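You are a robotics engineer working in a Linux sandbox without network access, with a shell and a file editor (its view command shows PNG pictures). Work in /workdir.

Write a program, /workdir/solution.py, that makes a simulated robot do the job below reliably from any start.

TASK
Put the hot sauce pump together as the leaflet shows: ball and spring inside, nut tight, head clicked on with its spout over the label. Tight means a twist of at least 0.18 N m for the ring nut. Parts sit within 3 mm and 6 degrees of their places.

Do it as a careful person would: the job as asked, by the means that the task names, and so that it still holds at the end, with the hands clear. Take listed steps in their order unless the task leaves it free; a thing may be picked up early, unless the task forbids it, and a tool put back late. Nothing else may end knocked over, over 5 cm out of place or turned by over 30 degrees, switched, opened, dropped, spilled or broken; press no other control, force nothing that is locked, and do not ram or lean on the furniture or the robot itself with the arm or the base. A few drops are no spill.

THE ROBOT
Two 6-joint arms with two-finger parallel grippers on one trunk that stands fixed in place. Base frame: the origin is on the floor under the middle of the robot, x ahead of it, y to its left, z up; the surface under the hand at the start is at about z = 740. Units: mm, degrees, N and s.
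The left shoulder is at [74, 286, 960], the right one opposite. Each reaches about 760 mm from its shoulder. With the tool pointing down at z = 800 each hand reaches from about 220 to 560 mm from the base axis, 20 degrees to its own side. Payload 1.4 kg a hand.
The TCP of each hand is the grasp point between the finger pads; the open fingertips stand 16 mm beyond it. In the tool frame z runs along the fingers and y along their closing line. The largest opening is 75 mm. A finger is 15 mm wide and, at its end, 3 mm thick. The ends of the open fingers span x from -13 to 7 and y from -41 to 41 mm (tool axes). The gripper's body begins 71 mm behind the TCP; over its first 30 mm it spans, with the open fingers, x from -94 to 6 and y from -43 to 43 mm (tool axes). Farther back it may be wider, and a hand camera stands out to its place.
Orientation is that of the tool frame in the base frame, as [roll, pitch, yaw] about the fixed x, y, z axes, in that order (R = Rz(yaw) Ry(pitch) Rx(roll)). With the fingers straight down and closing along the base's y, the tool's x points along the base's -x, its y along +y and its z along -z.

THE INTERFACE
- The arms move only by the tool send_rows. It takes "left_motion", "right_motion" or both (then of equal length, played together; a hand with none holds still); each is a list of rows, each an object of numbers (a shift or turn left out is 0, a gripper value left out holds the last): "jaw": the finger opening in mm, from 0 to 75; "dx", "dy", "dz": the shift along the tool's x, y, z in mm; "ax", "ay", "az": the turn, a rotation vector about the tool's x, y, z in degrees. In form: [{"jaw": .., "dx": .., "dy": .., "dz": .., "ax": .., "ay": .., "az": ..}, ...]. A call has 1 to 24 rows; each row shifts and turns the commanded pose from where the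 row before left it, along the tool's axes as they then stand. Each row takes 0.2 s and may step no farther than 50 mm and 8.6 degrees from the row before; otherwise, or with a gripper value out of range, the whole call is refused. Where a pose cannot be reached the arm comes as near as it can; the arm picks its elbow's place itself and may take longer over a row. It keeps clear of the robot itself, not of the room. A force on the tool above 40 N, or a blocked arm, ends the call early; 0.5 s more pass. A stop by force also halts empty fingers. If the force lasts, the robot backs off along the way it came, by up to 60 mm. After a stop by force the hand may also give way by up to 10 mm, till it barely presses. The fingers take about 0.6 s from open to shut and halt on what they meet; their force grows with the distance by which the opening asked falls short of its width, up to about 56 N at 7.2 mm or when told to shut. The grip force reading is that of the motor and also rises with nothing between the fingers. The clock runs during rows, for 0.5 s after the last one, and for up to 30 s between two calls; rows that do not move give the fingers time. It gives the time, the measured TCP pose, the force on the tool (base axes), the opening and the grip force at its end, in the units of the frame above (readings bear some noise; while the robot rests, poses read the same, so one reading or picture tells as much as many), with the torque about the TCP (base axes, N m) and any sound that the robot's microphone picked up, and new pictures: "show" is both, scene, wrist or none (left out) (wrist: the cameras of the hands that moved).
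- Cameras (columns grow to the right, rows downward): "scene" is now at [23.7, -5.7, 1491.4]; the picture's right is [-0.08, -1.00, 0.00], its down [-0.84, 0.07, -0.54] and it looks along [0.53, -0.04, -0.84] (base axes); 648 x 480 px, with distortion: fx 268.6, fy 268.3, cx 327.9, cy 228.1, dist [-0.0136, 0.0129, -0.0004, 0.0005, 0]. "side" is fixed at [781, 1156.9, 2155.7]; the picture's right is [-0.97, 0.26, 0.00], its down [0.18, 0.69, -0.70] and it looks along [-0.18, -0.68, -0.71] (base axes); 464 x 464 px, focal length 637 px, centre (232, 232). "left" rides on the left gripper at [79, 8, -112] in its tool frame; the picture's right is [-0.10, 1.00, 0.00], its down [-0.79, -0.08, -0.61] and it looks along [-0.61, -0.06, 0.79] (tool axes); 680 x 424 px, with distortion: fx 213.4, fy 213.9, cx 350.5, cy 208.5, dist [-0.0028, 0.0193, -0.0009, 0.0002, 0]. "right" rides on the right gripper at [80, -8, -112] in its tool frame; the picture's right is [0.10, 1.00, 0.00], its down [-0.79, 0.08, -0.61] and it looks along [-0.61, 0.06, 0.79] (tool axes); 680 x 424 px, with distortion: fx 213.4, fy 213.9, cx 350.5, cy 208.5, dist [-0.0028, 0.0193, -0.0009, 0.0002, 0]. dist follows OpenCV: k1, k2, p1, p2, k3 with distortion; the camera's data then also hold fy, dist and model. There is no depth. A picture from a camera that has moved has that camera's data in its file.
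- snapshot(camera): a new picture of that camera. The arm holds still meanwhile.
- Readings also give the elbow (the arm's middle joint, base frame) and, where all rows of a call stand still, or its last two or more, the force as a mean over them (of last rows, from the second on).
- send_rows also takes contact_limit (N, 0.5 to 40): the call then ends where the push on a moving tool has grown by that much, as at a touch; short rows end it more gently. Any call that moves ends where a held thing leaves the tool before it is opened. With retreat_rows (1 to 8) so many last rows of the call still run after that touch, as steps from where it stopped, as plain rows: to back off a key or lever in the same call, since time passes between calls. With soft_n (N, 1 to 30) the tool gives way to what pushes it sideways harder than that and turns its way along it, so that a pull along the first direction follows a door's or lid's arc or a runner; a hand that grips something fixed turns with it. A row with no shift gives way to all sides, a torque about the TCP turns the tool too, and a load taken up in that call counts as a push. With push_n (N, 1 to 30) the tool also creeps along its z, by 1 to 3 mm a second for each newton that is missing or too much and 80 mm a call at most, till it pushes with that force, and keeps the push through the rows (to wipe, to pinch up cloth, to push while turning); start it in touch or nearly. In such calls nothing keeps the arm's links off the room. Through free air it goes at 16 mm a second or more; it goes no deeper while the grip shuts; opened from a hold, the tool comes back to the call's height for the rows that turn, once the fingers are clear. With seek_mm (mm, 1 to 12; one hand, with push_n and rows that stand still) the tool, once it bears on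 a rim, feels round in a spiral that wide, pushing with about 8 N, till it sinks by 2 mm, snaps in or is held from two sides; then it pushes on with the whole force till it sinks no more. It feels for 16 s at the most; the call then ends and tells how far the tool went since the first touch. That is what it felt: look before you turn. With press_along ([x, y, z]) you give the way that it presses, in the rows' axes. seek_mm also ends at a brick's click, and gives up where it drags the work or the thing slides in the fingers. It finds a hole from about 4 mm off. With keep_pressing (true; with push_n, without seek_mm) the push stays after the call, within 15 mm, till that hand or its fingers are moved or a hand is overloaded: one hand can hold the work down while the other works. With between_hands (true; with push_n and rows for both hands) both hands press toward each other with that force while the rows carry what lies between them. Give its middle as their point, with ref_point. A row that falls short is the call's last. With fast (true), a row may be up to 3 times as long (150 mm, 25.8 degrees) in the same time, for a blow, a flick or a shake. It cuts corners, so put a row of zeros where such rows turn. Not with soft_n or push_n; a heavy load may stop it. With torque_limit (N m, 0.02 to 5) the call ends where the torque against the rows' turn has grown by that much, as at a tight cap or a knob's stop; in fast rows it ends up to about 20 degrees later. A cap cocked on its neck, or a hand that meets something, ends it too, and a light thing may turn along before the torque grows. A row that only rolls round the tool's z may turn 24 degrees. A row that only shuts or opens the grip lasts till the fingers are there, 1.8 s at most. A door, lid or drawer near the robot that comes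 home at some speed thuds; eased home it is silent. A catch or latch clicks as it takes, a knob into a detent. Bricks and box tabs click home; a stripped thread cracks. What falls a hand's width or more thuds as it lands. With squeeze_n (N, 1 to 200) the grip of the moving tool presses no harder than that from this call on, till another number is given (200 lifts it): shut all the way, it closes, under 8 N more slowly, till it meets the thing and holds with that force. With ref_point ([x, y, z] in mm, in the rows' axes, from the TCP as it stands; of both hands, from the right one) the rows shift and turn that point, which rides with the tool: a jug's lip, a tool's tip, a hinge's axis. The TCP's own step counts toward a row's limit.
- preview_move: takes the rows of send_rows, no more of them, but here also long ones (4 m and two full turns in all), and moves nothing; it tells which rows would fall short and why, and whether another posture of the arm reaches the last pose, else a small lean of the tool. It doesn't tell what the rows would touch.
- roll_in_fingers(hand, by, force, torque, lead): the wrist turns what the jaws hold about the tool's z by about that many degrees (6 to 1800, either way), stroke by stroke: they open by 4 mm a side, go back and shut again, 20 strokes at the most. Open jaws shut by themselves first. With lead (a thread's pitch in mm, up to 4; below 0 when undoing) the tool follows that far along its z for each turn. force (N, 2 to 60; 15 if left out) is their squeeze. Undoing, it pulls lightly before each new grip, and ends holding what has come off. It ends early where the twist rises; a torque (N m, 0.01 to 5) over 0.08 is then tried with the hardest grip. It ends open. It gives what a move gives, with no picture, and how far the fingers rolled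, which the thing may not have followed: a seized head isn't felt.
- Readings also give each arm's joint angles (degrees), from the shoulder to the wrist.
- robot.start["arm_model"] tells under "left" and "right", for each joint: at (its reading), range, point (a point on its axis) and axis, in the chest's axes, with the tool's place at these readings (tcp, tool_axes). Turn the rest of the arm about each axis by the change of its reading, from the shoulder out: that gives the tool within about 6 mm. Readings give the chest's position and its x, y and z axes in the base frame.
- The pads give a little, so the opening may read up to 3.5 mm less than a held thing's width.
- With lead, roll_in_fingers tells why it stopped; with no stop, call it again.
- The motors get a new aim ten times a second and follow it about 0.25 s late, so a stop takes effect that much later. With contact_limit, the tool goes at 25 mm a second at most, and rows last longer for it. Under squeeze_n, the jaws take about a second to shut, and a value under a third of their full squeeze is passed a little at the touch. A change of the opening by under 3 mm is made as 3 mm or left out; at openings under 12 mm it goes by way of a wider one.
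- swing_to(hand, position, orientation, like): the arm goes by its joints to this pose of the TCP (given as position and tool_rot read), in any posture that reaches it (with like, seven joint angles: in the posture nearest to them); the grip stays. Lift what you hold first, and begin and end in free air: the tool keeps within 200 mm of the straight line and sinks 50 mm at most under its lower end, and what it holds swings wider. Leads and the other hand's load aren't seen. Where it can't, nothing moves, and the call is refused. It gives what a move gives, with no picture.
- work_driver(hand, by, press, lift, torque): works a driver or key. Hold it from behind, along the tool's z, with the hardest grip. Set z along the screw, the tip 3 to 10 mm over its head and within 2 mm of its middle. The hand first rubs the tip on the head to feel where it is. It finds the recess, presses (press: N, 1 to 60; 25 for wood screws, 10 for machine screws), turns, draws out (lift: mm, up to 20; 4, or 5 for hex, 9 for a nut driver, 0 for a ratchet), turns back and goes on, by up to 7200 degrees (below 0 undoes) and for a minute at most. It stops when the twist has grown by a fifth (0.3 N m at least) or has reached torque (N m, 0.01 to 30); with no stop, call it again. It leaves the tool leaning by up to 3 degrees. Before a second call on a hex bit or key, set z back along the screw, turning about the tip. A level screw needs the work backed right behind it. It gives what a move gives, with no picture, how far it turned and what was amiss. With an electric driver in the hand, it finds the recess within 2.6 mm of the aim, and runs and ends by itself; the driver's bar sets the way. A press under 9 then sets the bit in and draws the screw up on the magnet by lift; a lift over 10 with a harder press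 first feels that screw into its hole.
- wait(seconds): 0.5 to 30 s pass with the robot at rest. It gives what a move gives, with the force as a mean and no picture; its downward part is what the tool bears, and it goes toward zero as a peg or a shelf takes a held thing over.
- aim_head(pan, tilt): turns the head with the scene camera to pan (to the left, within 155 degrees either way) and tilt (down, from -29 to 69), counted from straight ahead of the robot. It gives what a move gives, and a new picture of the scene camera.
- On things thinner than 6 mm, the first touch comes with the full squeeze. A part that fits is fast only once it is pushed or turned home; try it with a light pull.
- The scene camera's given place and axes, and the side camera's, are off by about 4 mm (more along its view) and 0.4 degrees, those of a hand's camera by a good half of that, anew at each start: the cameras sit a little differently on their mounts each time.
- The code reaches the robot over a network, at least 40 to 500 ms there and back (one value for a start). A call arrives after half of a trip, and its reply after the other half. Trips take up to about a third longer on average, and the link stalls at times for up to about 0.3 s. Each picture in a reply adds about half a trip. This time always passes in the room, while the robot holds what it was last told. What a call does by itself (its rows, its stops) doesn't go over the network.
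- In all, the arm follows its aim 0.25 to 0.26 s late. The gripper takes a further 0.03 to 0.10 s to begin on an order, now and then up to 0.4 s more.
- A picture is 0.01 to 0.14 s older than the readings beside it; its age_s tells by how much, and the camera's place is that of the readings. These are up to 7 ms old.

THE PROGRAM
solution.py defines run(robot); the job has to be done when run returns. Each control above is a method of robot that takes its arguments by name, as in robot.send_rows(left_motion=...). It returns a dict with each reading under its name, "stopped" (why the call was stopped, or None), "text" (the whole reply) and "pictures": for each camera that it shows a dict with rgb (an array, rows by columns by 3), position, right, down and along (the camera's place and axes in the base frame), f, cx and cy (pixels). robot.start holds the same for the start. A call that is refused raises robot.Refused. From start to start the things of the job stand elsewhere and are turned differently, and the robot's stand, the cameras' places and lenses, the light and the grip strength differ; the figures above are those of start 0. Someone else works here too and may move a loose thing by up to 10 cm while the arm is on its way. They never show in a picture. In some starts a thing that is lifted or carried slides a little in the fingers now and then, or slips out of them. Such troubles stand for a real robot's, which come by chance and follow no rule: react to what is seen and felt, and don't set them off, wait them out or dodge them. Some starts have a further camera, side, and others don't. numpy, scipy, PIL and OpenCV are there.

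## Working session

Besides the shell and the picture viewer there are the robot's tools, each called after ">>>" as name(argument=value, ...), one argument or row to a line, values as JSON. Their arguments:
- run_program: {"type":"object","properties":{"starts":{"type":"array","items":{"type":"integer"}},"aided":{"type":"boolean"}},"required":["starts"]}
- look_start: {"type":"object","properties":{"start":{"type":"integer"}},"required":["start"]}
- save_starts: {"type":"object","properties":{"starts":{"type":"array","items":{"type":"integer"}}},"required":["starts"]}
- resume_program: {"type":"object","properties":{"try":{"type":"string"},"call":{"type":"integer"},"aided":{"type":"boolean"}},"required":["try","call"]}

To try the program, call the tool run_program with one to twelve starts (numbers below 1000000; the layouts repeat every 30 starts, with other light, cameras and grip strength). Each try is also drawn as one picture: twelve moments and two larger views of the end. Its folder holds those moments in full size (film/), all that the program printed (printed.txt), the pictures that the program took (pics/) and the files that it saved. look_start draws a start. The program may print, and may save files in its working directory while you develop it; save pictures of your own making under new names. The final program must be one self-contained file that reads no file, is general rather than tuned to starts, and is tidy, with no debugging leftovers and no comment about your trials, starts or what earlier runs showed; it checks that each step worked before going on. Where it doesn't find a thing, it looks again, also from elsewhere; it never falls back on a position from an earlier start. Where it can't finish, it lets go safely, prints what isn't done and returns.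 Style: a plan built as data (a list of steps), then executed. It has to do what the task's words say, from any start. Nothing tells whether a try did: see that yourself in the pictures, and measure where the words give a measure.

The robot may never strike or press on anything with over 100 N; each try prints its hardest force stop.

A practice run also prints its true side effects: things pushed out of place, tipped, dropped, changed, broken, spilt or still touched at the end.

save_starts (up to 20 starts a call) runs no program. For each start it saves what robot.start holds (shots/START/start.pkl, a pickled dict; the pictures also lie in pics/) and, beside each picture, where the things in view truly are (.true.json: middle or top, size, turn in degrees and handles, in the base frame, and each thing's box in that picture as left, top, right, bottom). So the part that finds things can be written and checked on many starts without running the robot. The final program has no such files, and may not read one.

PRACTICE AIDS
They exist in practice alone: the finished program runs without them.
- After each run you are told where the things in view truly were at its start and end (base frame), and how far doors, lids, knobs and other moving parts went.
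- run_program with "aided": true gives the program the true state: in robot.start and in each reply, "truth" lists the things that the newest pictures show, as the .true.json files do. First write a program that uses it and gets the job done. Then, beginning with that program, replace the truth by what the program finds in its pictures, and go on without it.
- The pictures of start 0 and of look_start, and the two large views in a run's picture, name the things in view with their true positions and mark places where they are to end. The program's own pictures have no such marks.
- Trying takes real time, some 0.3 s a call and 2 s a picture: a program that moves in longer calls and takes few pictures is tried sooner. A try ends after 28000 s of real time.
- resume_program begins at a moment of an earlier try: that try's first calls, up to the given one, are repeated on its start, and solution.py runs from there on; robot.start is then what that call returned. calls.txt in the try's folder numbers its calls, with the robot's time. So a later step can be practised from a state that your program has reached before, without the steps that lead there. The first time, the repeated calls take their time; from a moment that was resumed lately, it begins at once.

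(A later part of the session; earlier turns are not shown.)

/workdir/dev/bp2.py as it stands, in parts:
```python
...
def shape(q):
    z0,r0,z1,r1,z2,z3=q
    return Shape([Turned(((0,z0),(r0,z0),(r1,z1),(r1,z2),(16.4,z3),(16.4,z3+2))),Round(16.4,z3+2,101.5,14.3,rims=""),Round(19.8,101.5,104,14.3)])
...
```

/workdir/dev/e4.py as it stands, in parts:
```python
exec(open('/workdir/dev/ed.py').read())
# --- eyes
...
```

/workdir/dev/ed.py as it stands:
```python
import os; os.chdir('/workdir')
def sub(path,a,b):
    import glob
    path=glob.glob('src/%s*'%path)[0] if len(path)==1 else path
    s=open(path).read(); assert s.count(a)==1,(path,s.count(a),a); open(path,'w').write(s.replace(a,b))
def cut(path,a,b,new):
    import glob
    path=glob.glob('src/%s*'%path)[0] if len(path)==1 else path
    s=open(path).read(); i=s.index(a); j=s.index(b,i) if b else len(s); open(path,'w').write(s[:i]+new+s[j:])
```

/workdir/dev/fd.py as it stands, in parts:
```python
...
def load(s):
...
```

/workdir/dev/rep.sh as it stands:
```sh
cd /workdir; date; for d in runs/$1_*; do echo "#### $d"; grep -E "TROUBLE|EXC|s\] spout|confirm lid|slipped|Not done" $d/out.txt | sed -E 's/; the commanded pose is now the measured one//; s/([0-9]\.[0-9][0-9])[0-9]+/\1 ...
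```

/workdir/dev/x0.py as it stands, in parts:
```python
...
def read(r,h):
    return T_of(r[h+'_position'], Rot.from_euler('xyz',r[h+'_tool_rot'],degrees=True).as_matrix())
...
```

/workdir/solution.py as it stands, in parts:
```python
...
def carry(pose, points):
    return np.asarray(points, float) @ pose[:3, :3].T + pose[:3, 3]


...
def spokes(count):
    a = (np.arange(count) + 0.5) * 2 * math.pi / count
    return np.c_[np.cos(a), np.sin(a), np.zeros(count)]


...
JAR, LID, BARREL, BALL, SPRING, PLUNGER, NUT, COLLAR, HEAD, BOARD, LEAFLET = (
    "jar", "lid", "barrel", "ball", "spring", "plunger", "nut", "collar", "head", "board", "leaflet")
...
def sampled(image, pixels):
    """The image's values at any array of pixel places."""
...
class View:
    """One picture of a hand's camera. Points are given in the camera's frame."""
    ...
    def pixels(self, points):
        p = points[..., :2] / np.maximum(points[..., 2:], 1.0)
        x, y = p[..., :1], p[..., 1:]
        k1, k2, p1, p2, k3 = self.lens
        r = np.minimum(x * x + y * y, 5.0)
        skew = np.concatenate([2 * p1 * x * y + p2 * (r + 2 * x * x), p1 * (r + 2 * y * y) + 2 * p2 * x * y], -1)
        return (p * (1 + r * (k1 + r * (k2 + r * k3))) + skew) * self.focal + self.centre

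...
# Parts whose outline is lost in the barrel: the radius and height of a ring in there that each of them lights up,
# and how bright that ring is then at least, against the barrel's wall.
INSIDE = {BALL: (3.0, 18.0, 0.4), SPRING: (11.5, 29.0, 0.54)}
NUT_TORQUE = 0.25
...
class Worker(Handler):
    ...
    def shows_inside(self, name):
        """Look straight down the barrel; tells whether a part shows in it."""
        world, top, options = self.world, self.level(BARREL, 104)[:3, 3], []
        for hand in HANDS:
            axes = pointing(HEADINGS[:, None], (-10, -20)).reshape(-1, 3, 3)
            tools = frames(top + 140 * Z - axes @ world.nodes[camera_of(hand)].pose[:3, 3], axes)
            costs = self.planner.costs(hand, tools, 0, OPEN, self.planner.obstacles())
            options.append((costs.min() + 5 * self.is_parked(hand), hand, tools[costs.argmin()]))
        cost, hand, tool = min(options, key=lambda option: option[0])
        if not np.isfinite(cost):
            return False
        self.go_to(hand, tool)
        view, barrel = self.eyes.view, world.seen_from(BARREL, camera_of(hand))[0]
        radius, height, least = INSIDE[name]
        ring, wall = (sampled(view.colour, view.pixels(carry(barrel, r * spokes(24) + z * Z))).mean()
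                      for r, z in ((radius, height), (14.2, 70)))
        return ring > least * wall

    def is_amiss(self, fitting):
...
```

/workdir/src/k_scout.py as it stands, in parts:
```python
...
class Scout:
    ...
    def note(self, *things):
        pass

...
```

```bash
cd /workdir && cat > /tmp/e.py <<'EOF'
exec(open('/workdir/dev/ed.py').read())
sub('m','''# and how bright that ring is then at least, against the barrel's wall.
INSIDE = {BALL: (3.0, 18.0, 0.4), SPRING: (11.5, 29.0, 0.54)}''','''# and how bright that ring's shaded half is then at least, against that of the barrel's wall.
INSIDE = {BALL: (3.0, 18.0, 0.4), SPRING: (11.5, 29.0, 0.42)}''')
sub('m','''        ring, wall = (sampled(view.colour, view.pixels(carry(barrel, r * spokes(24) + z * Z))).mean()
                      for r, z in ((radius, height), (14.2, 70)))
        self.note("inside", name, ring / wall, wall)
''','''        rings = [sampled(view.colour, view.pixels(carry(barrel, r * spokes(24) + z * Z))).mean(1)
                 for r, z in ((radius, height), (14.2, 70))]
        ring, wall = ndimage.uniform_filter1d(rings, 13, mode="wrap").min(1)
        self.note("inside", name, ring / wall, wall, self.eyes.scores)
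''')
EOF
python /tmp/e.py; grep -n "def sampled" -A8 src/*.py; cat build.sh final.sh; cat dev/d1.py; ./build.sh dev/hook.py dev/hook2.py dev/d1.py; python -c "import ast;ast.parse(open('solution.py').read())"
python - <<'EOF'
exec(open('/workdir/dev/base.py').read())
data=pickle.load(open('/workdir/dev/inside.pkl','rb'))
for d,part,pic,barrel in data[:4]:
    view=View(pic); radius,height,least=INSIDE[part]
    rings = [sampled(view.colour, view.pixels(carry(barrel, r * spokes(24) + z * Z))).mean(1) for r, z in ((radius, height), (14.2, 70))]
    ring, wall = ndimage.uniform_filter1d(rings, 13, mode="wrap").min(1)
    print(part,np.shape(rings),ring/wall)
EOF
```

```text
src/e_view.py:9:def sampled(image, pixels):
src/e_view.py-10-    """The image's values at any array of pixel places."""
src/e_view.py-11-    places = np.asarray(pixels, np.float32).reshape(-1, 2)
src/e_view.py-12-    rows = np.zeros((len(places) // 512 + 1, 512, 2), np.float32)
src/e_view.py-13-    rows.reshape(-1, 2)[:len(places)] = places
src/e_view.py-14-    values = cv2.remap(image, rows, None, cv2.INTER_LINEAR).reshape((-1,) + image.shape[2:])
src/e_view.py-15-    return values[:len(places)].reshape(np.shape(pixels)[:-1] + image.shape[2:])
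src/e_view.py-16-
src/e_view.py-17-
#!/bin/bash
# build.sh [dev files...]
cd /workdir; cat src/*.py "$@" > solution.py; python - <<'P'
s=open('/workdir/solution.py').read().rstrip('\n')+'\n'; open('/workdir/solution.py','w').write(s); compile(s,'solution.py','exec'); print(len(s.splitlines()),'lines')
P
#!/bin/bash
cd /workdir; python - <<'P'
import glob,re
s=open('/workdir/dev/head.txt').read()+''.join(open(f).read() for f in sorted(glob.glob('/workdir/src/*.py')))
s=s.replace("    def note(self, *things):\n        pass\n\n","")
s=re.sub(r'(?m)^ +self\.note\(.*\n','',s)
s=re.sub(r'\n{4,}','\n\n\n',s).rstrip('\n')+'\n'
assert 'note(' not in s
compile(s,'solution.py','exec'); open('/workdir/solution.py','w').write(s); print(len(s.splitlines()),'lines, longest',max(map(len,s.splitlines())))
P
_run=run
def run(robot):
    robot=begin(robot)
    try: _run(robot)
    except Exception: traceback.print_exc(file=sys.stdout)
2807 lines
ball (2, 24) 0.5920961
spring (2, 24) 0.57455856
ball (2, 24) 0.6724642
spring (2, 24) 0.5693902
```

>>> run_program(
  starts=[1007,2004,2009,2015,2020,2025],
  aided=true,
)

```text
start 1007: the program ran to its end; ended at 1246 s after 366 calls; force stops 0; side effects: none; picture: runs/051_start1007/film.png
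truly, at the start (base frame, mm): steel sauce jar middle [511.0, -22.0, 796.0], turned -3.0 degrees; pump lid middle [594.0, 153.0, 755.0], turned -101.0 degrees; pump barrel middle [483.0, -387.0, 792.0], turned 108.0 degrees; valve ball middle [533.0, -375.0, 747.0], turned -78.0 degrees; pump spring middle [596.0, -224.0, 774.0], turned -71.0 degrees; pump plunger middle [394.0, -113.0, 780.0], turned 32.0 degrees; portion collar middle [445.0, 161.0, 747.0], turned -2.0 degrees; ring nut middle [388.0, -199.0, 750.0], turned 0.0 degrees; spout head middle [313.0, -13.0, 754.0], turned -29.0 degrees; drying board middle [610.0, -217.0, 762.0], turned -116.0 degrees
truly, at the end (base frame, mm): steel sauce jar middle [285.0, 65.0, 796.0], turned -4.0 degrees; pump lid middle [285.0, 65.0, 860.0], turned 176.0 degrees; portion collar middle [284.0, 65.0, 889.0], turned -28.0 degrees; ring nut middle [285.0, 65.0, 871.0], turned 32.0 degrees; spout head middle [282.0, 22.0, 926.0], turned -4.0 degrees

start 2004: the program ran to its end; ended at 1615 s after 489 calls; force stops 0; side effects: none; picture: runs/051_start2004/film.png
truly, at the start (base frame, mm): steel sauce jar middle [572.0, -94.0, 796.0], turned -19.0 degrees; pump lid middle [459.0, 95.0, 755.0], turned -85.0 degrees; pump barrel middle [347.0, -264.0, 806.0], turned 56.0 degrees; valve ball middle [337.0, -334.0, 747.0], turned 55.0 degrees; pump spring middle [578.0, -347.0, 760.0], turned -128.0 degrees; pump plunger middle [434.0, -356.0, 750.0], turned 15.0 degrees; portion collar middle [612.0, 213.0, 747.0], turned -19.0 degrees; ring nut middle [428.0, -421.0, 750.0], turned -85.0 degrees; spout head middle [465.0, 237.0, 754.0], turned 140.0 degrees; drying board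 middle [392.0, -204.0, 762.0], turned -99.0 degrees
truly, at the end (base frame, mm): steel sauce jar middle [306.0, 42.0, 796.0], turned -14.0 degrees; pump lid middle [305.0, 42.0, 860.0], turned 166.0 degrees; pump barrel middle [305.0, 42.0, 826.0], turned 105.0 degrees; pump spring middle [306.0, 40.0, 825.0], turned -68.0 degrees; pump plunger middle [305.0, 41.0, 885.0], turned 23.0 degrees; portion collar middle [305.0, 41.0, 889.0], turned -59.0 degrees; ring nut middle [305.0, 42.0, 871.0], turned -20.0 degrees; spout head middle [295.0, 0.0, 926.0], turned -13.0 degrees; drying board middle [392.0, -204.0, 762.0], turned -99.0 degrees

start 2009: the program ran to its end; ended at 1583 s after 497 calls; force stops 0; side effects: none; picture: runs/051_start2009/film.png
truly, at the start (base frame, mm): steel sauce jar middle [719.0, -1.0, 796.0], turned 6.0 degrees; pump lid middle [617.0, 185.0, 755.0], turned 2.0 degrees; pump barrel middle [480.0, 173.0, 792.0], turned 28.0 degrees; pump spring middle [439.0, -138.0, 760.0], turned 149.0 degrees; pump plunger middle [446.0, -226.0, 780.0], turned -24.0 degrees; portion collar middle [507.0, 229.0, 747.0], turned -32.0 degrees; ring nut middle [609.0, -277.0, 750.0], turned 68.0 degrees; spout head middle [371.0, 199.0, 754.0], turned -134.0 degrees; drying board middle [570.0, -130.0, 762.0], turned -90.0 degrees
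truly, at the end (base frame, mm): steel sauce jar middle [318.0, 65.0, 796.0], turned 6.0 degrees; pump lid middle [318.0, 65.0, 860.0], turned 5.0 degrees; portion collar middle [317.0, 65.0, 889.0], turned -66.0 degrees; ring nut middle [318.0, 65.0, 871.0], turned 105.0 degrees; spout head middle [320.0, 23.0, 927.0], turned 5.0 degrees

start 2015: the program ran to its end; ended at 1317 s after 415 calls; force stops 0; side effects: none; picture: runs/051_start2015/film.png
truly, at the start (base frame, mm): steel sauce jar middle [409.0, -84.0, 796.0], turned -115.0 degrees; pump lid middle [628.0, -61.0, 755.0], turned 172.0 degrees; pump barrel middle [480.0, -322.0, 806.0], turned 131.0 degrees; valve ball middle [560.0, -410.0, 747.0], turned -109.0 degrees; pump spring middle [400.0, -416.0, 760.0], turned 87.0 degrees; pump plunger middle [626.0, -217.0, 780.0], turned 58.0 degrees; portion collar middle [523.0, 303.0, 747.0], turned 25.0 degrees; ring nut middle [484.0, -471.0, 750.0], turned 172.0 degrees; spout head middle [540.0, 152.0, 754.0], turned -35.0 degrees; drying board middle [480.0, -280.0, 762.0], turned -96.0 degrees
truly, at the end (base frame, mm): steel sauce jar middle [310.0, -55.0, 796.0], turned -114.0 degrees; pump lid middle [309.0, -54.0, 860.0], turned -114.0 degrees; pump plunger middle [310.0, -54.0, 885.0], turned 128.0 degrees; portion collar middle [309.0, -55.0, 889.0], turned -33.0 degrees; ring nut middle [309.0, -54.0, 871.0], turned -130.0 degrees; spout head middle [271.0, -36.0, 926.0], turned -115.0 degrees; drying board middle [480.0, -280.0, 762.0], turned -96.0 degrees

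start 2020: the program ran to its end; ended at 1452 s after 442 calls; force stops 0; side effects: none; picture: runs/051_start2020/film.png
truly, at the start (base frame, mm): steel sauce jar middle [554.0, -85.0, 796.0], turned -168.0 degrees; pump lid middle [431.0, 203.0, 755.0], turned -14.0 degrees; pump barrel middle [406.0, -483.0, 792.0], turned -72.0 degrees; valve ball middle [568.0, -345.0, 747.0], turned 65.0 degrees; pump spring middle [339.0, -31.0, 760.0], turned -33.0 degrees; pump plunger middle [399.0, -147.0, 751.0], turned 130.0 degrees; portion collar middle [416.0, -28.0, 747.0], turned 170.0 degrees; ring nut middle [246.0, -229.0, 750.0], turned -72.0 degrees; spout head middle [604.0, 109.0, 754.0], turned 70.0 degrees; drying board middle [467.0, -291.0, 762.0], turned -87.0 degrees
truly, at the end (base frame, mm): steel sauce jar middle [311.0, -65.0, 796.0], turned -167.0 degrees; pump lid middle [311.0, -65.0, 860.0], turned -167.0 degrees; pump barrel middle [311.0, -65.0, 826.0], turned -4.0 degrees; pump spring middle [311.0, -66.0, 825.0], turned -37.0 degrees; pump plunger middle [310.0, -66.0, 885.0], turned -96.0 degrees; portion collar middle [311.0, -65.0, 889.0], turned -123.0 degrees; ring nut middle [311.0, -65.0, 871.0], turned -80.0 degrees; spout head middle [300.0, -24.0, 927.0], turned -166.0 degrees; drying board middle [467.0, -291.0, 762.0], turned -87.0 degrees

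start 2025: the program ran to its end; ended at 1416 s after 449 calls; force stops 0; side effects: none; picture: runs/051_start2025/film.png
truly, at the start (base frame, mm): steel sauce jar middle [554.0, 117.0, 796.0], turned -124.0 degrees; pump lid middle [498.0, 282.0, 755.0], turned -91.0 degrees; pump barrel middle [433.0, -79.0, 792.0], turned -79.0 degrees; valve ball middle [566.0, -243.0, 747.0], turned -136.0 degrees; pump spring middle [451.0, -181.0, 774.0], turned -168.0 degrees; pump plunger middle [364.0, -93.0, 780.0], turned -86.0 degrees; portion collar middle [475.0, 383.0, 747.0], turned 96.0 degrees; ring nut middle [399.0, -319.0, 750.0], turned 29.0 degrees; spout head middle [330.0, 198.0, 754.0], turned -4.0 degrees; drying board middle [493.0, -163.0, 762.0], turned -82.0 degrees
truly, at the end (base frame, mm): steel sauce jar middle [297.0, -16.0, 796.0], turned -126.0 degrees; pump lid middle [297.0, -15.0, 860.0], turned 54.0 degrees; pump plunger middle [297.0, -15.0, 885.0], turned 98.0 degrees; portion collar middle [296.0, -15.0, 889.0], turned 25.0 degrees; ring nut middle [297.0, -15.0, 871.0], turned 81.0 degrees; spout head middle [262.0, 10.0, 925.0], turned -126.0 degrees
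```

```bash
cd /workdir && bash dev/rep.sh 051; grep -h "inside" runs/051*/out.txt | sed -E 's/([0-9]\.[0-9][0-9])[0-9]+/\1/g' | cut -c1-220; grep -B12 -A3 "inside spring" runs/051_start1007/out.txt | sed -E 's/([0-9]\.[0-9][0-9])[0-9]+/\1/g' | cut -c1-220
```

```text
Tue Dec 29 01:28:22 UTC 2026
#### runs/051_start1007
      1   [99 332s] confirm lid True 0.82 [-1.44 -0.61  2.92 -0.39  0.25  0.  ]
      1   [364 1240s] spout [ 0.36 -0.81 -0.    0.26  0.24  0.12] 67.00
     | head [282, 22] z[911, 941] yaw-4.0 tilt1      | ball [284, 63] z[785, 801] yaw-14.0 tilt7 cpu 0
#### runs/051_start2004
      1   !! TROUBLE the left arm stopped: stopped in row 12 (left hand): the arm was blocked @ play < ease < drag_jar < fetch_jar
      1   [136 433s] confirm lid True 0.60 [ 0.6  -0.6   1.29  0.1   0.71  0.1 ]
      1   !! TROUBLE the right arm stopped: stopped in row 21 (right hand): the held thing left the tool @ play < travel < go_to < set_down < relay
      1   !! TROUBLE the right arm stopped: stopped in row 7 (right hand): the held thing left the tool @ play < ease < settle < lift < pick
      1   [487 1609s] spout [-0.17 -1.32 -0.    0.41 -0.02  0.12] 67.23
     | head [295, 0] z[911, 941] yaw-13.0 tilt1      | ball [306, 42] z[783, 803] yaw134.0 tilt99 cpu 0
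#### runs/051_start2009
      1   !! TROUBLE the jar is not where it was @ give_lost < expect < drag_jar < fetch_jar
      1   [206 639s] confirm lid True 0.65 [-1.26 -0.51  2.37 -0.1   0.66  0.06]
      1   !! TROUBLE the head is not where it was @ give_lost < expect < close_on < pick < install
      1   [495 1578s] spout [ 0.78  0.43 -0.01 -1.29 -0.76 -1.01] 66.73
     | head [320, 23] z[912, 943] yaw5.0 tilt1      | ball [316, 64] z[783, 803] yaw-110.0 tilt18 cpu 0
#### runs/051_start2015
      1   [93 289s] confirm lid True 0.62 [ 0.67  1.58 -0.79 -0.18  0.5   0.68]
      1   [413 1311s] spout [ 1.52  0.5  -0.01 -0.34  0.92 -1.45] 67.55
     | head [271, -36] z[911, 941] yaw-115.0 tilt1      | ball [310, -58] z[784, 802] yaw-55.0 tilt15 cpu 0
#### runs/051_start2020
      1   [145 475s] confirm lid True 0.59 [-1.08 -0.91  2.94 -0.3   0.45 -0.11]
      1   [440 1446s] spout [ 0.44  0.39 -0.    0.9   0.04  1.01] 67.01
     | head [300, -24] z[912, 942] yaw-166.0 tilt1      | ball [310, -66] z[785, 801] yaw113.0 tilt9 cpu 0
#### runs/051_start2025
      1   !! TROUBLE the jar is not where it was @ give_lost < insert < install < fit < carry_out
      1   [145 443s] confirm lid True 0.57 [ 0.19 -0.3   2.36  0.23  0.23  0.62]
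      1   [447 1410s] spout [ 2.95 -0.65 -0.01 -0.33 -0.15 -0.2 ] 67.55
     | head [262, 10] z[909, 942] yaw-126.0 tilt2      | ball [296, -15] z[783, 803] yaw-67.0 tilt154 cpu 0
  [144 491s] inside ball 0.64 78.61 {'lid': 0.66, 'nut': 0.71, 'collar': 0.92, 'barrel': 0.87, 'plunger': 0.63}
  [168 572s] inside spring 0.48 62.47 {'lid': 0.74, 'nut': 0.72, 'head': 0.83, 'collar': 0.89, 'barrel': 0.82, 'plunger': 0.62}
  [185 596s] inside ball 0.63 70.15 {'lid': 0.73, 'barrel': 0.90}
  [213 692s] inside spring 0.54 70.03 {'lid': 0.66, 'barrel': 0.89}
  [254 801s] inside ball 0.67 79.36 {'lid': 0.65, 'head': 0.92, 'barrel': 0.89}
  [280 888s] inside spring 0.65 68.96 {'lid': 0.63, 'head': 0.92, 'barrel': 0.91}
  [137 427s] inside ball 0.69 93.84 {'lid': 0.73, 'barrel': 0.87}
  [162 503s] inside spring 0.61 80.22 {'lid': 0.74, 'barrel': 0.85}
  [190 628s] inside ball 0.68 77.84 {'lid': 0.70, 'nut': 0.77, 'collar': 0.76, 'barrel': 0.88}
  [216 710s] inside spring 0.62 78.56 {'lid': 0.72, 'board': 0.46, 'collar': 0.71, 'barrel': 0.83}
  [192 592s] inside ball 0.66 104.18 {'lid': 0.72, 'head': 0.94, 'barrel': 0.87}
  [215 661s] inside spring 0.69 90.74 {'lid': 0.64, 'head': 0.94, 'barrel': 0.88}
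    pic 74 r lid 0.72 collar 0.64 barrel 0.76
  [158 537s] brought 129 [-0.26 -1.01 -4.01 -0.47  0.19 -0.03]
    pic 75 r lid 0.69 collar 0.60 barrel 0.77
  [159 542s] brought 109 [-1.    0.08 -3.2  -0.29  0.23 -0.06]
    pic 76 r lid 0.69 collar 0.65 barrel 0.76
  [160 546s] brought 109 [-0.23  0.47 -2.21 -0.16  0.07 -0.15]
    pic 77 r lid 0.76 collar 0.65 barrel 0.72
  [161 551s] brought 96 [ 0.8   0.52  1.03  0.17 -0.18  0.07]
    pic 78 r lid 0.74 collar 0.63 barrel 0.75
  [162 555s] brought 87 [ 0.12 -0.66  0.23  0.05 -0.03  0.06]
    pic 79 r lid 0.74 collar 0.68 barrel 0.78
    pic 80 r lid 0.75 nut 0.72 head 0.83 collar 0.90 barrel 0.83 plunger 0.62
  [168 572s] inside spring 0.48 62.47 {'lid': 0.74, 'nut': 0.72, 'head': 0.83, 'collar': 0.89, 'barrel': 0.82, 'plunger': 0.62}
  [168 572s] confirm spring True None [ 0.26 -0.66  0.    0.   -0.11 -0.65]
  TRUTH spring [283, 62] z[805, 845] yaw-20.0 tilt0 | jar [285, 65] z[740, 853] yaw-4.0 tilt0 cpu 3
CKPT 5 call 168
```

```bash
cd /workdir && cat src/d_parts.py; cat dev/hook.py dev/hook2.py; grep -h "TRUTH" runs/051_start2015/out.txt runs/051_start1007/out.txt | cut -c1-200; ls runs/051_start2015
```

```text
# --------------------------------------------------------------------------- the things of the job
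# Each thing's frame has its origin at the middle of its foot and z up along its axis.


@dataclass
class Pinch:
    height: float               # where on the thing's axis the pads take it
    width: float
    depth: float                # how far behind the fingertips that point lies
    floor: float = 1.0          # the fingertips stay above this height
    squeeze: float = 30.0
    out: float = 0.0            # how far along the spout that point lies instead
    endwise: bool = False       # the pads take it by its ends
    bulges: tuple = ()          # the heights of wider sections, on which the fingers must not close
    gape: float = 1.0           # the share of the usual room that the open fingers leave round it

    def point(self):
        return self.height * Z - self.out * Y


@dataclass
class Stance:
    """A way to put a thing on a level surface."""
    levels: tuple               # the heights at which it is looked for then, the lowest first
    pinches: tuple = ()
    tilt: float = 0.0           # about its x
    height: float = 0.0         # of its foot's middle
    topples: bool = False       # let go in this stance, it falls upright
    handicap: float = 0.0       # the score that its fits lose by faint inner edges


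@dataclass
class Kind:
    shape: Shape
    height: float
    radius: float
    cue: str                    # what makes it stand out from the table
    stances: list               # upright first, then each one a regrip farther from that
    symmetry: float = 0.0       # the turn about z that maps it onto itself; 0: any
    plate: float = 0.0          # the height of a flat top on which other things may stand

    @property
    def pinch(self):
        return next(iter(self.stances[0].pinches), None)


def tube(start, end, radius):
    start, end = np.array(start, float), np.array(end, float)
    return Round(radius, 0, norm(end - start), rims="", at=frame(start, swing_onto(Z, end - start)))


def socket(x, y, radius, top):
    return Round(radius, 14, top, radius - 3, rims="high", at=frame((x, y, 0)))


JAR, LID, BARREL, BALL, SPRING, PLUNGER, NUT, COLLAR, HEAD, BOARD, LEAFLET = (
    "jar", "lid", "barrel", "ball", "spring", "plunger", "nut", "collar", "head", "board", "leaflet")
KINDS = {
    LID: Kind(Shape([Block(56, 76, 8, 12, creases=False), Round(21, 12, 30, 17.1)], DARK), 30, 94, "dark",
              [Stance((11,), [Pinch(22, 42, 7, floor=13.5, squeeze=200)])], symmetry=180, plate=12),
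    BOARD: Kind(Shape([Block(80, 65, 0, 14), socket(-45, 35.5, 15, 44), socket(45, 35.5, 17, 26),
                       socket(-45, -35.5, 16.5, 26)], BLUE), 44, 103, "blue", [Stance((13,))], symmetry=360, plate=14),
    JAR: Kind(Shape([Pot(55, 75, 0, 113)], BRIGHT), 113, 93, "texture",
              [Stance((112,), [Pinch(102, 4, 8, squeeze=200)])], symmetry=180),
    LEAFLET: Kind(Shape([Block(210, 25, 0, 306, at=frame(axes=turn(-30 * X)) @ frame(25 * Y)),
                         Block(225, 120, 0, 5, at=frame(115 * Y))]), 265, 290, "white", [Stance((8,))], symmetry=360),
    NUT: Kind(Shape([Round(25.2, 0, 20.5, 21.5, mouths="low"), Round(22, 17, 20.5, 8.05, "", "high")], DARK), 21, 25, "dark",
              [Stance((18,), [Pinch(11, 50, 7, floor=2, squeeze=45)]),
               Stance((25,), [Pinch(10, 50, 7, floor=2, squeeze=45), Pinch(10.2, 20.5, -4, endwise=True)], 90, 25.2),
               Stance((18,), [Pinch(8, 50, 7, floor=-9, squeeze=45)], 180, 20.5, handicap=0.09)]),
    HEAD: Kind(Shape([Turned(((0, 0), (16.05, 0), (16, 13), (18.85, 20.2), (18.8, 26.4), (12, 28.3), (0, 29))),
                      Round(10, 0, 10, 7.3, "", "low"), tube((0, -19, 19), (0, -86, 19), 5.9),
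                      tube((0, -98.25, 12), (0, -98.25, 0), 5.9)], RED), 29, 105, "red",
               [Stance((21,), [Pinch(22, 38, 10, squeeze=200)]),
                Stance((), (), -55, 14, topples=True),
                Stance((9,), [Pinch(13, 11.8, 7, floor=-9, squeeze=45, out=95), Pinch(6, 32, 6, floor=-9)], 177, 29)],
               symmetry=360),
    COLLAR: Kind(Shape([Round(12, 0, 14, 8.3)], RED), 14, 12, "red",
                 [Stance((9,), [Pinch(7, 24, 5.5, floor=0)]),
                  Stance((10,), [Pinch(7, 24, 5, floor=0), Pinch(7, 14, 4, endwise=True)], 90, 12)]),
    BARREL: Kind(Shape([Turned(((0, -2.5), (9.2, -2.5), (11.8, 2), (11.8, 21.5), (16.4, 28), (16.4, 30))),
                        Round(16.4, 30, 101.5, 14.3, rims=""), Round(19.8, 101.5, 104, 14.3)]), 104, 20, "pale",
                 [Stance((10, 102.5, 102.5), [Pinch(102.7, 39.6, 8, squeeze=40)]),
                  Stance((13,), [Pinch(height, 32.4, 8, bulges=(103,)) for height in (58, 76, 38)], 87.3, 14.9)]),
    PLUNGER: Kind(Shape([Round(13.2, 0, 15.4), Round(6.85, 15.4, 81, rims="high")]), 81, 13, "pale",
                  [Stance((10, 45, 76), [Pinch(66, 13.8, 10, squeeze=40)]),
                   Stance((11,), [Pinch(height, 13.8, 5, squeeze=40, bulges=(2, 15)) for height in (48, 68, 30)],
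                          94.5, 13.3)]),
    SPRING: Kind(Shape([Round(11.7, 1.2, 38.9)], WIRY), 40, 11.5, "texture",
                 [Stance((8, 32), [Pinch(31, 23, 9)]),
                  Stance((10,), [Pinch(22, 23, 7), Pinch(33, 23, 7), Pinch(20, 39, 5, squeeze=8, endwise=True)], 90, 11.5)]),
    BALL: Kind(Shape([Sphere(7, frame((0, 0, 7)))], WIRY), 14, 7, "glint",
               [Stance((7,), [Pinch(7, 14, 4.5, floor=-1, squeeze=20)])]),
}
BULKY = (LID, BOARD, JAR, LEAFLET)
RIM = np.array([(x, y, 119) for x in np.linspace(-55, 55, 5) for y in np.linspace(-75, 75, 7) if abs(x) > 50 or abs(y) > 70])
LABEL = np.array([(x, -75, z) for x in np.linspace(-36, 36, 9) for z in (55, 62, 71, 78)], float)



# ======================= development hooks
import sys, os, pickle, time, traceback
np.set_printoptions(precision=2, suppress=True, linewidth=170)
NAME={'steel sauce jar':JAR,'pump lid':LID,'pump barrel':BARREL,'valve ball':BALL,'pump spring':SPRING,'pump plunger':PLUNGER,'ring nut':NUT,'portion collar':COLLAR,'spout head':HEAD,'drying board':BOARD,'pump leaflet':LEAFLET}
def tpose(t):
    T=frame([*t['centre'][:2],t['foot_top_z'][0]],turn(Z*t['yaw']))
    if t['name']=='pump leaflet': return T@frame([0,-96.5,0])
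    return T@frame([0,42.5,0]) if t['name']=='spout head' else T
import types
_m=sys.modules['sol']=types.ModuleType('sol')
for _k,_v in list(globals().items()):
    if isinstance(_v,type) and _v.__module__==__name__: _v.__module__='sol'; setattr(_m,_k,_v)
class Dev: studying=False; n=0; calls=0; truth={}; log=[]; fits={}; worker=None; keep=True
class Proxy:
    def __init__(s,r): s._r=r; s.start=r.start; s.Refused=r.Refused; s.upd(r.start)
    def upd(s,x):
        for t in x.get('truth',[]) or []: Dev.truth[NAME.get(t['name'],t['name'])]=t
    def __getattr__(s,k):
        f=getattr(s._r,k)
        def g(**a):
            Dev.calls+=1; x=f(**a); s.upd(x)
            import re
            m=re.findall(r'(?im)^.*(?:sound|heard|click|thud|crack).*$',x.get('text',''))
            if m: print('   SOUND',m)
            if x.get('stopped'): print('   STOPPED',k,x['stopped'])
            return x
        return g
def tt(*names): return ' | '.join('%s %s z%s yaw%s tilt%s'%(n,[int(c) for c in Dev.truth[n]['centre'][:2]],[int(c) for c in Dev.truth[n]['foot_top_z']],Dev.truth[n]['yaw'],Dev.truth[n]['tilt']) for n in names if n in Dev.truth)
Candidate.__repr__=lambda c:'(%d %d %d m%.2f s%.2f%s)'%(*c.pose[:3,3],c.match,c.score,(' L',' I')[int(c.pose[2,2]<-.7)]*int(is_fallen(c.pose))+(' P%d'%angle_between(c.pose[:3,2],Z))*(c.spread is PROPPED))
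def _note(self,*a): print('  [%d %.0fs]'%(Dev.calls,self.rig.reply['clock']),*a); sys.stdout.flush()
Scout.note=_note
_fit=World.fit
def _f(self,view,hand,name,shape=None):
    f=_fit(self,view,hand,name,shape)
    if name not in Dev.fits or not Dev.studying: Dev.fits[name]=f
    elif f.score>max(Dev.fits[name].score+.07,.5): print('      shifted',name,'%.2f->%.2f'%(Dev.fits[name].score,f.score),gap(f.pose,Dev.fits[name].pose)); Dev.fits[name]=f
    return f
World.fit=_f
_study=Eyes.study
def _s(self,hand,*a,**k):
    Dev.fits={}; Dev.n+=1
    if Dev.keep: pickle.dump((hand,{k:v for k,v in self.rig.reply.items() if k!='pictures'}|{'pictures':{hand:self.rig.reply['pictures'][hand]}},self.world),open('w%03d.pkl'%Dev.n,'wb'))
    Dev.studying=True; r=_study(self,hand,*a,**k); v=self.view; Dev.studying=False
    im=cv2.resize((255*(v.colour[:,:,::-1]/255.)**.75).astype(np.uint8),None,fx=2,fy=2,interpolation=cv2.INTER_CUBIC)
    for n,f in Dev.fits.items():
        if f.edges is None: continue
        for p in f.edges.pixels*2+.5: cv2.circle(im,tuple((p*8).astype(int)),7,(0,255,0) if f.score>GOOD_FIT else (255,0,255),-1,cv2.LINE_AA,3)
    cv2.imwrite('o%03d.jpg'%Dev.n,im[::-1,::-1],[1,88])
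    print('    pic',Dev.n,hand[0],' '.join('%s %.2f'%x for x in self.scores.items())); return r
Eyes.study=_s
def _bare(v):
    v=copy.copy(v); v.__dict__={k:x for k,x in v.__dict__.items() if k in ('focal','centre','lens','free')}; return v
def ckpt(w,tag):
    r=w.rig.robot; w.rig.robot=None; v=w.eyes.view; w.eyes.view=None; ov=w.eyes.open_view; w.eyes.open_view={h:_bare(x) for h,x in ov.items()}
    pickle.dump(w,open('ck_%s.pkl'%tag,'wb')); w.rig.robot=r; w.eyes.view=v; w.eyes.open_view=ov; print('CKPT',tag,'call',Dev.calls); sys.stdout.flush()
def restore(robot,path):
    w=pickle.load(open(path,'rb')); w.rig.robot=robot; w.planner.__dict__.setdefault('failed',[]); w.planner.margins=AMPLE; w.world.__dict__.setdefault('table',WORK_AREA); w.finder.__dict__.setdefault('misses',{n:[] for n in KINDS}); return w
def begin(robot):
    sys.stdout=open('out.txt','w',buffering=1); return Proxy(robot)
def from_truth(w):
    for n,t in Dev.truth.items():
        if n in KINDS and n not in w.world.known(): w.world.put(n,tpose(t),ON_TABLE)
_sag=Rig.learn_sag
def _ls(self,hand):
    0 and print('      sag goal',self.goal[hand].round(0),'short',self.goal[hand]-self.world.joints[hand]-self.world.error[hand][:6],'trim',self.trim[hand]); _sag(self,hand)
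Rig.learn_sag=_ls
def refresh(w):
    w.rig.hold('right',show='both')
    for n in w.world.known():
        if w.world.nodes[n].parent is None and n in Dev.truth and norm(tpose(Dev.truth[n])[:2,3]-w.world.pose(n)[:2,3])>25: print('MOVED',n); w.world.put(n,tpose(Dev.truth[n]),ON_TABLE)


_carry_out=carry_out
def carry_out(worker,step):
    print('=====',step.what); t=time.process_time(); r=_carry_out(worker,step)
    n=step.fitting.part if step.fitting else HEAD if 'spout' in step.what else JAR
    print('  TRUTH',tt(*(KINDS if step in (PLAN[0],PLAN[-1]) else dict.fromkeys([n,JAR,PLUNGER if n in (NUT,COLLAR,HEAD) else n,NUT if 'nut' in step.what else n]))).replace(' | ','\n     | ' if step in (PLAN[0],PLAN[-1]) else ' | '),'cpu %.0f'%(time.process_time()-t))
    if step is PLAN[0]: print('  FOUND',' | '.join('%s %s'%(k,worker.world.pose(k)[:2,3].round()) for k in worker.world.known()))
    if step in PLAN: ckpt(worker,str(PLAN.index(step)))
    return r
for _c,_k,_i in ((Handler,'pick',0),(Handler,'set_down',1),(Handler,'drag_jar',None)):
    def _w(f=getattr(_c,_k),k=_k,i=_i):
        def g(self,*a,**kw):
            try: return f(self,*a,**kw)
            finally: print('   after',k,tt(JAR if i is None else a[i]))
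        return g
    setattr(_c,_k,_w())
_ti=Trouble.__init__
def _tinit(s,*a): _ti(s,*a); print('  !! TROUBLE',*a,'@',' < '.join(f.name for f in traceback.extract_stack()[-2:-8:-1] if f.name not in ('g','_s')))
Trouble.__init__=_tinit
_rec=Handler.recover
def _r2(self):
    e=sys.exc_info(); print('  recover; truth:',tt(*[n for n in KINDS if n not in (LEAFLET,BOARD)])); return _rec(self)
Handler.recover=_r2
def _traced(f):
    def g(*a):
        try: return f(*a)
        except Trouble: raise
        except Exception: print('  !! EXC'); traceback.print_exc(file=sys.stdout); raise
    return g
for _st in PLAN: _st.skill=_traced(_st.skill)
Handler.recover=_traced(Handler.recover)
  TRUTH lid [628, -61] z[740, 770] yaw172.0 tilt0
  TRUTH jar [311, -56] z[740, 853] yaw-116.0 tilt0 cpu 2
  TRUTH lid [310, -56] z[845, 875] yaw-116.0 tilt0 | jar [311, -56] z[740, 853] yaw-116.0 tilt0 cpu 9
  TRUTH barrel [309, -57] z[774, 878] yaw-180.0 tilt0 | jar [311, -56] z[740, 853] yaw-116.0 tilt0 cpu 5
  TRUTH ball [309, -57] z[785, 801] yaw-54.0 tilt9 | jar [311, -56] z[740, 853] yaw-116.0 tilt0 cpu 3
  TRUTH spring [312, -57] z[805, 845] yaw149.0 tilt0 | jar [311, -56] z[740, 853] yaw-116.0 tilt0 cpu 4
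  TRUTH plunger [310, -58] z[845, 926] yaw85.0 tilt0 | jar [311, -56] z[740, 853] yaw-116.0 tilt0 cpu 7
  TRUTH nut [312, -56] z[870, 891] yaw-120.0 tilt0 | jar [311, -56] z[740, 853] yaw-116.0 tilt0 | plunger [312, -56] z[845, 926] yaw85.0 tilt0 cpu 9
  TRUTH jar [310, -55] z[740, 853] yaw-114.0 tilt0 | nut [310, -55] z[861, 882] yaw-130.0 tilt0 cpu 3
  TRUTH collar [310, -55] z[882, 896] yaw-33.0 tilt0 | jar [310, -55] z[740, 853] yaw-114.0 tilt0 | plunger [310, -54] z[845, 926] yaw129.0 tilt0 cpu 6
  TRUTH head [271, -36] z[911, 941] yaw-115.0 tilt1 | jar [310, -55] z[740, 853] yaw-114.0 tilt0 | plunger [310, -54] z[845, 926] yaw128.0 tilt0 cpu 3
  TRUTH head [271, -36] z[911, 941] yaw-115.0 tilt1 | jar [310, -55] z[740, 853] yaw-114.0 tilt0 | plunger [310, -54] z[845, 926] yaw128.0 tilt0 cpu 1
  TRUTH lid [309, -54] z[845, 875] yaw-114.0 tilt0
  TRUTH lid [594, 153] z[740, 770] yaw-101.0 tilt0
  TRUTH jar [285, 65] z[740, 853] yaw-4.0 tilt0 cpu 8
  TRUTH lid [284, 65] z[845, 875] yaw176.0 tilt0 | jar [285, 65] z[740, 853] yaw-4.0 tilt0 cpu 5
  TRUTH barrel [284, 65] z[774, 878] yaw177.0 tilt0 | jar [285, 65] z[740, 853] yaw-4.0 tilt0 cpu 4
  TRUTH ball [284, 64] z[786, 800] yaw-13.0 tilt0 | jar [285, 65] z[740, 853] yaw-4.0 tilt0 cpu 3
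  TRUTH spring [283, 62] z[805, 845] yaw-20.0 tilt0 | jar [285, 65] z[740, 853] yaw-4.0 tilt0 cpu 3
  TRUTH plunger [284, 64] z[845, 926] yaw59.0 tilt0 | jar [285, 65] z[740, 853] yaw-4.0 tilt0 cpu 5
  TRUTH nut [284, 65] z[870, 891] yaw40.0 tilt0 | jar [285, 65] z[740, 853] yaw-4.0 tilt0 | plunger [284, 64] z[845, 926] yaw59.0 tilt0 cpu 3
  TRUTH jar [285, 65] z[740, 853] yaw-4.0 tilt0 | nut [285, 65] z[861, 882] yaw32.0 tilt0 cpu 6
  TRUTH collar [284, 65] z[882, 896] yaw-28.0 tilt0 | jar [285, 65] z[740, 853] yaw-4.0 tilt0 | plunger [284, 65] z[845, 926] yaw61.0 tilt0 cpu 4
  TRUTH head [282, 22] z[911, 941] yaw-4.0 tilt1 | jar [285, 65] z[740, 853] yaw-4.0 tilt0 | plunger [284, 65] z[845, 926] yaw60.0 tilt0 cpu 2
  TRUTH head [282, 22] z[911, 941] yaw-4.0 tilt1 | jar [285, 65] z[740, 853] yaw-4.0 tilt0 | plunger [284, 65] z[845, 926] yaw60.0 tilt0 cpu 0
  TRUTH lid [285, 65] z[845, 875] yaw176.0 tilt0
calls.txt
ck_0.pkl
ck_1.pkl
ck_10.pkl
ck_11.pkl
ck_12.pkl
ck_2.pkl
ck_3.pkl
ck_4.pkl
ck_5.pkl
ck_6.pkl
ck_7.pkl
ck_8.pkl
ck_9.pkl
film
film.png
o001.jpg
o002.jpg
o003.jpg
o004.jpg
o005.jpg
o006.jpg
o007.jpg
o008.jpg
o009.jpg
o010.jpg
o011.jpg
o012.jpg
o013.jpg
o014.jpg
o015.jpg
o016.jpg
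o017.jpg
o018.jpg
o019.jpg
o020.jpg
o021.jpg
o022.jpg
o023.jpg
o024.jpg
o025.jpg
o026.jpg
o027.jpg
o028.jpg
o029.jpg
o030.jpg
o031.jpg
o032.jpg
o033.jpg
o034.jpg
o035.jpg
o036.jpg
o037.jpg
o038.jpg
o039.jpg
o040.jpg
o041.jpg
o042.jpg
o043.jpg
o044.jpg
o045.jpg
o046.jpg
o047.jpg
o048.jpg
o049.jpg
o050.jpg
o051.jpg
o052.jpg
o053.jpg
o054.jpg
o055.jpg
o056.jpg
o057.jpg
o058.jpg
o059.jpg
o060.jpg
o061.jpg
o062.jpg
o063.jpg
o064.jpg
o065.jpg
o066.jpg
o067.jpg
o068.jpg
o069.jpg
o070.jpg
o071.jpg
o072.jpg
o073.jpg
o074.jpg
o075.jpg
o076.jpg
o077.jpg
o078.jpg
o079.jpg
o080.jpg
o081.jpg
o082.jpg
o083.jpg
o084.jpg
o085.jpg
o086.jpg
o087.jpg
o088.jpg
o089.jpg
o090.jpg
o091.jpg
o092.jpg
o093.jpg
o094.jpg
o095.jpg
o096.jpg
o097.jpg
o098.jpg
o099.jpg
o100.jpg
o101.jpg
o102.jpg
o103.jpg
o104.jpg
o105.jpg
o106.jpg
o107.jpg
o108.jpg
o109.jpg
o110.jpg
o111.jpg
o112.jpg
o113.jpg
o114.jpg
o115.jpg
o116.jpg
o117.jpg
o118.jpg
o119.jpg
o120.jpg
o121.jpg
o122.jpg
o123.jpg
o124.jpg
o125.jpg
o126.jpg
o127.jpg
o128.jpg
o129.jpg
o130.jpg
o131.jpg
o132.jpg
o133.jpg
o134.jpg
o135.jpg
o136.jpg
o137.jpg
o138.jpg
o139.jpg
o140.jpg
o141.jpg
o142.jpg
o143.jpg
o144.jpg
o145.jpg
o146.jpg
o147.jpg
o148.jpg
o149.jpg
o150.jpg
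o151.jpg
o152.jpg
o153.jpg
o154.jpg
o155.jpg
o156.jpg
o157.jpg
o158.jpg
o159.jpg
o160.jpg
o161.jpg
o162.jpg
o163.jpg
o164.jpg
o165.jpg
o166.jpg
o167.jpg
o168.jpg
o169.jpg
o170.jpg
o171.jpg
o172.jpg
o173.jpg
o174.jpg
o175.jpg
o176.jpg
o177.jpg
o178.jpg
o179.jpg
o180.jpg
o181.jpg
o182.jpg
o183.jpg
o184.jpg
out.txt
pics
printed.txt
solution.py
w001.pkl
w002.pkl
w003.pkl
w004.pkl
w005.pkl
w006.pkl
w007.pkl
w008.pkl
w009.pkl
w010.pkl
w011.pkl
w012.pkl
w013.pkl
w014.pkl
w015.pkl
w016.pkl
w017.pkl
w018.pkl
w019.pkl
w020.pkl
w021.pkl
w022.pkl
w023.pkl
w024.pkl
w025.pkl
w026.pkl
w027.pkl
w028.pkl
w029.pkl
w030.pkl
w031.pkl
w032.pkl
w033.pkl
w034.pkl
w035.pkl
w036.pkl
w037.pkl
w038.pkl
w039.pkl
w040.pkl
w041.pkl
w042.pkl
w043.pkl
w044.pkl
w045.pkl
w046.pkl
w047.pkl
w048.pkl
w049.pkl
w050.pkl
w051.pkl
w052.pkl
w053.pkl
w054.pkl
w055.pkl
w056.pkl
w057.pkl
w058.pkl
w059.pkl
w060.pkl
w061.pkl
w062.pkl
w063.pkl
w064.pkl
w065.pkl
w066.pkl
w067.pkl
w068.pkl
w069.pkl
w070.pkl
w071.pkl
w072.pkl
w073.pkl
w074.pkl
w075.pkl
w076.pkl
w077.pkl
w078.pkl
w079.pkl
w080.pkl
w081.pkl
w082.pkl
w083.pkl
w084.pkl
w085.pkl
w086.pkl
w087.pkl
w088.pkl
w089.pkl
w090.pkl
w091.pkl
w092.pkl
w093.pkl
w094.pkl
w095.pkl
w096.pkl
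w097.pkl
w098.pkl
w099.pkl
w100.pkl
w101.pkl
w102.pkl
w103.pkl
w104.pkl
w105.pkl
w106.pkl
w107.pkl
w108.pkl
w109.pkl
w110.pkl
w111.pkl
w112.pkl
w113.pkl
w114.pkl
w115.pkl
w116.pkl
w117.pkl
w118.pkl
w119.pkl
w120.pkl
w121.pkl
w122.pkl
w123.pkl
w124.pkl
w125.pkl
w126.pkl
w127.pkl
w128.pkl
w129.pkl
w130.pkl
w131.pkl
w132.pkl
w133.pkl
w134.pkl
w135.pkl
w136.pkl
w137.pkl
w138.pkl
w139.pkl
w140.pkl
w141.pkl
w142.pkl
w143.pkl
w144.pkl
w145.pkl
w146.pkl
w147.pkl
w148.pkl
w149.pkl
w150.pkl
w151.pkl
w152.pkl
w153.pkl
w154.pkl
w155.pkl
w156.pkl
w157.pkl
w158.pkl
w159.pkl
w160.pkl
w161.pkl
w162.pkl
w163.pkl
w164.pkl
w165.pkl
w166.pkl
w167.pkl
w168.pkl
w169.pkl
w170.pkl
w171.pkl
w172.pkl
w173.pkl
w174.pkl
w175.pkl
w176.pkl
w177.pkl
w178.pkl
w179.pkl
w180.pkl
w181.pkl
w182.pkl
w183.pkl
w184.pkl
```

```bash
cd /workdir && python - <<'EOF'
import glob,re,numpy as np,json
O=[];B=[]
for f in sorted(glob.glob('runs/*/out.txt')):
    s=open(f).read()
    g=lambda n:re.findall(r'TRUTH %s \[(-?\d+), (-?\d+)\] z\[(\d+), (\d+)\] yaw\S+ tilt(\d+) \| jar \[(-?\d+), (-?\d+)\]'%n,s)
    b,sp,ba=g('barrel'),g('spring'),g('ball')
    if b and sp and ba:
        b,sp,ba=[np.array(x[-1],int) for x in (b,sp,ba)]
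        if sp[2]<810 and sp[2]>800:
            O.append(np.hypot(*(sp[:2]-b[:2]))); B.append(np.hypot(*(ba[:2]-b[:2])))
            if O[-1]>2.5 or sp[4]>1: print(f,sp[:2]-b[:2],sp[2:5],sp[5:]-b[5:])
print(np.round(sorted(O),1)); print(np.round(sorted(B),1))
f=glob.glob('shots/*/pics/*scene*.true.json')[0]
print(json.dumps(json.load(open(f)))[:3000])
EOF
```

```text
runs/026_start42/out.txt [0 0] [805 845 180] [0 0]
runs/029_start50/out.txt [ 0 -3] [805 845   0] [0 0]
runs/031_start82/out.txt [-2 -2] [805 845   0] [0 0]
runs/043_start114/out.txt [-1 -3] [805 845   0] [0 0]
runs/043_start115/out.txt [-2 -1] [803 844   2] [0 0]
runs/043_start147/out.txt [-2 -2] [805 845   0] [0 0]
runs/048_start162/out.txt [-2 -2] [805 845 180] [0 0]
runs/049_start164/out.txt [ 0 -1] [805 845 180] [0 0]
runs/049_start169/out.txt [3 1] [805 845   0] [0 0]
runs/051_start1007/out.txt [-1 -3] [805 845   0] [0 0]
runs/051_start2015/out.txt [3 0] [805 845   0] [0 0]
[0.  0.  0.  0.  0.  0.  1.  1.  1.  1.  1.  1.  1.  1.  1.  1.  1.  1.
 1.  1.  1.  1.  1.  1.4 1.4 1.4 1.4 1.4 1.4 1.4 1.4 1.4 2.  2.  2.  2.
 2.  2.  2.  2.  2.  2.  2.  2.  2.  2.2 2.2 2.2 2.2 2.2 2.2 2.2 2.2 2.2
 2.2 2.2 2.2 2.2 2.8 2.8 2.8 3.  3.  3.2 3.2 3.2]
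[0.  0.  0.  0.  0.  0.  0.  0.  0.  0.  0.  0.  0.  0.  1.  1.  1.  1.
 1.  1.  1.  1.  1.  1.  1.  1.  1.  1.  1.  1.  1.  1.  1.  1.  1.  1.
 1.  1.  1.  1.  1.  1.  1.  1.  1.  1.  1.  1.4 1.4 1.4 1.4 1.4 1.4 1.4
 1.4 1.4 1.4 1.4 1.4 2.  2.  2.  2.  2.  2.2 2.2]
{"time_s": 0.0, "things": [{"name": "steel sauce jar", "centre": [403.0, -108.0, 796.0], "size": [110.0, 150.0, 113.0], "yaw": -74.0, "tilt": 0, "foot_top_z": [740.0, 853.0], "box": [319, 215, 373, 282]}, {"name": "pump lid", "centre": [500.0, 93.0, 755.0], "size": [112.0, 152.0, 30.0], "yaw": 85.0, "tilt": 0, "foot_top_z": [740.0, 770.0], "box": [266, 249, 297, 258]}, {"name": "pump barrel", "centre": [578.0, -446.0, 792.0], "size": [39.0, 39.0, 104.0], "yaw": -28.0, "tilt": 0, "foot_top_z": [740.0, 844.0], "box": [422, 182, 440, 207]}, {"name": "valve ball", "centre": [405.0, -226.0, 747.0], "size": [14.0, 14.0, 14.0], "yaw": -93.0, "tilt": 0, "foot_top_z": [740.0, 754.0]}, {"name": "pump spring", "centre": [657.0, -277.0, 760.0], "size": [24.0, 23.0, 40.0], "yaw": -88.0, "tilt": 0, "foot_top_z": [740.0, 780.0], "box": [373, 185, 380, 196]}, {"name": "pump plunger", "centre": [574.0, -293.0, 794.0], "size": [26.0, 26.0, 81.0], "yaw": -142.0, "tilt": 0, "foot_top_z": [754.0, 835.0], "box": [383, 192, 392, 210]}, {"name": "portion collar", "centre": [396.0, 183.0, 747.0], "size": [24.0, 24.0, 14.0], "yaw": -89.0, "tilt": 0, "foot_top_z": [740.0, 754.0], "box": [249, 265, 258, 274]}, {"name": "ring nut", "centre": [366.0, -368.0, 750.0], "size": [50.0, 50.0, 21.0], "yaw": 41.0, "tilt": 0, "foot_top_z": [740.0, 761.0], "box": [416, 248, 434, 264]}, {"name": "spout head", "centre": [542.0, 258.0, 754.0], "size": [38.0, 123.0, 29.0], "yaw": -180.0, "tilt": 0, "foot_top_z": [740.0, 769.0], "box": [214, 225, 250, 238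]}, {"name": "drying board", "centre": [535.0, -305.0, 762.0], "size": [160.0, 130.0, 44.0], "yaw": -94.0, "tilt": 0, "foot_top_z": [740.0, 784.0], "box": [367, 201, 418, 235]}]}
```

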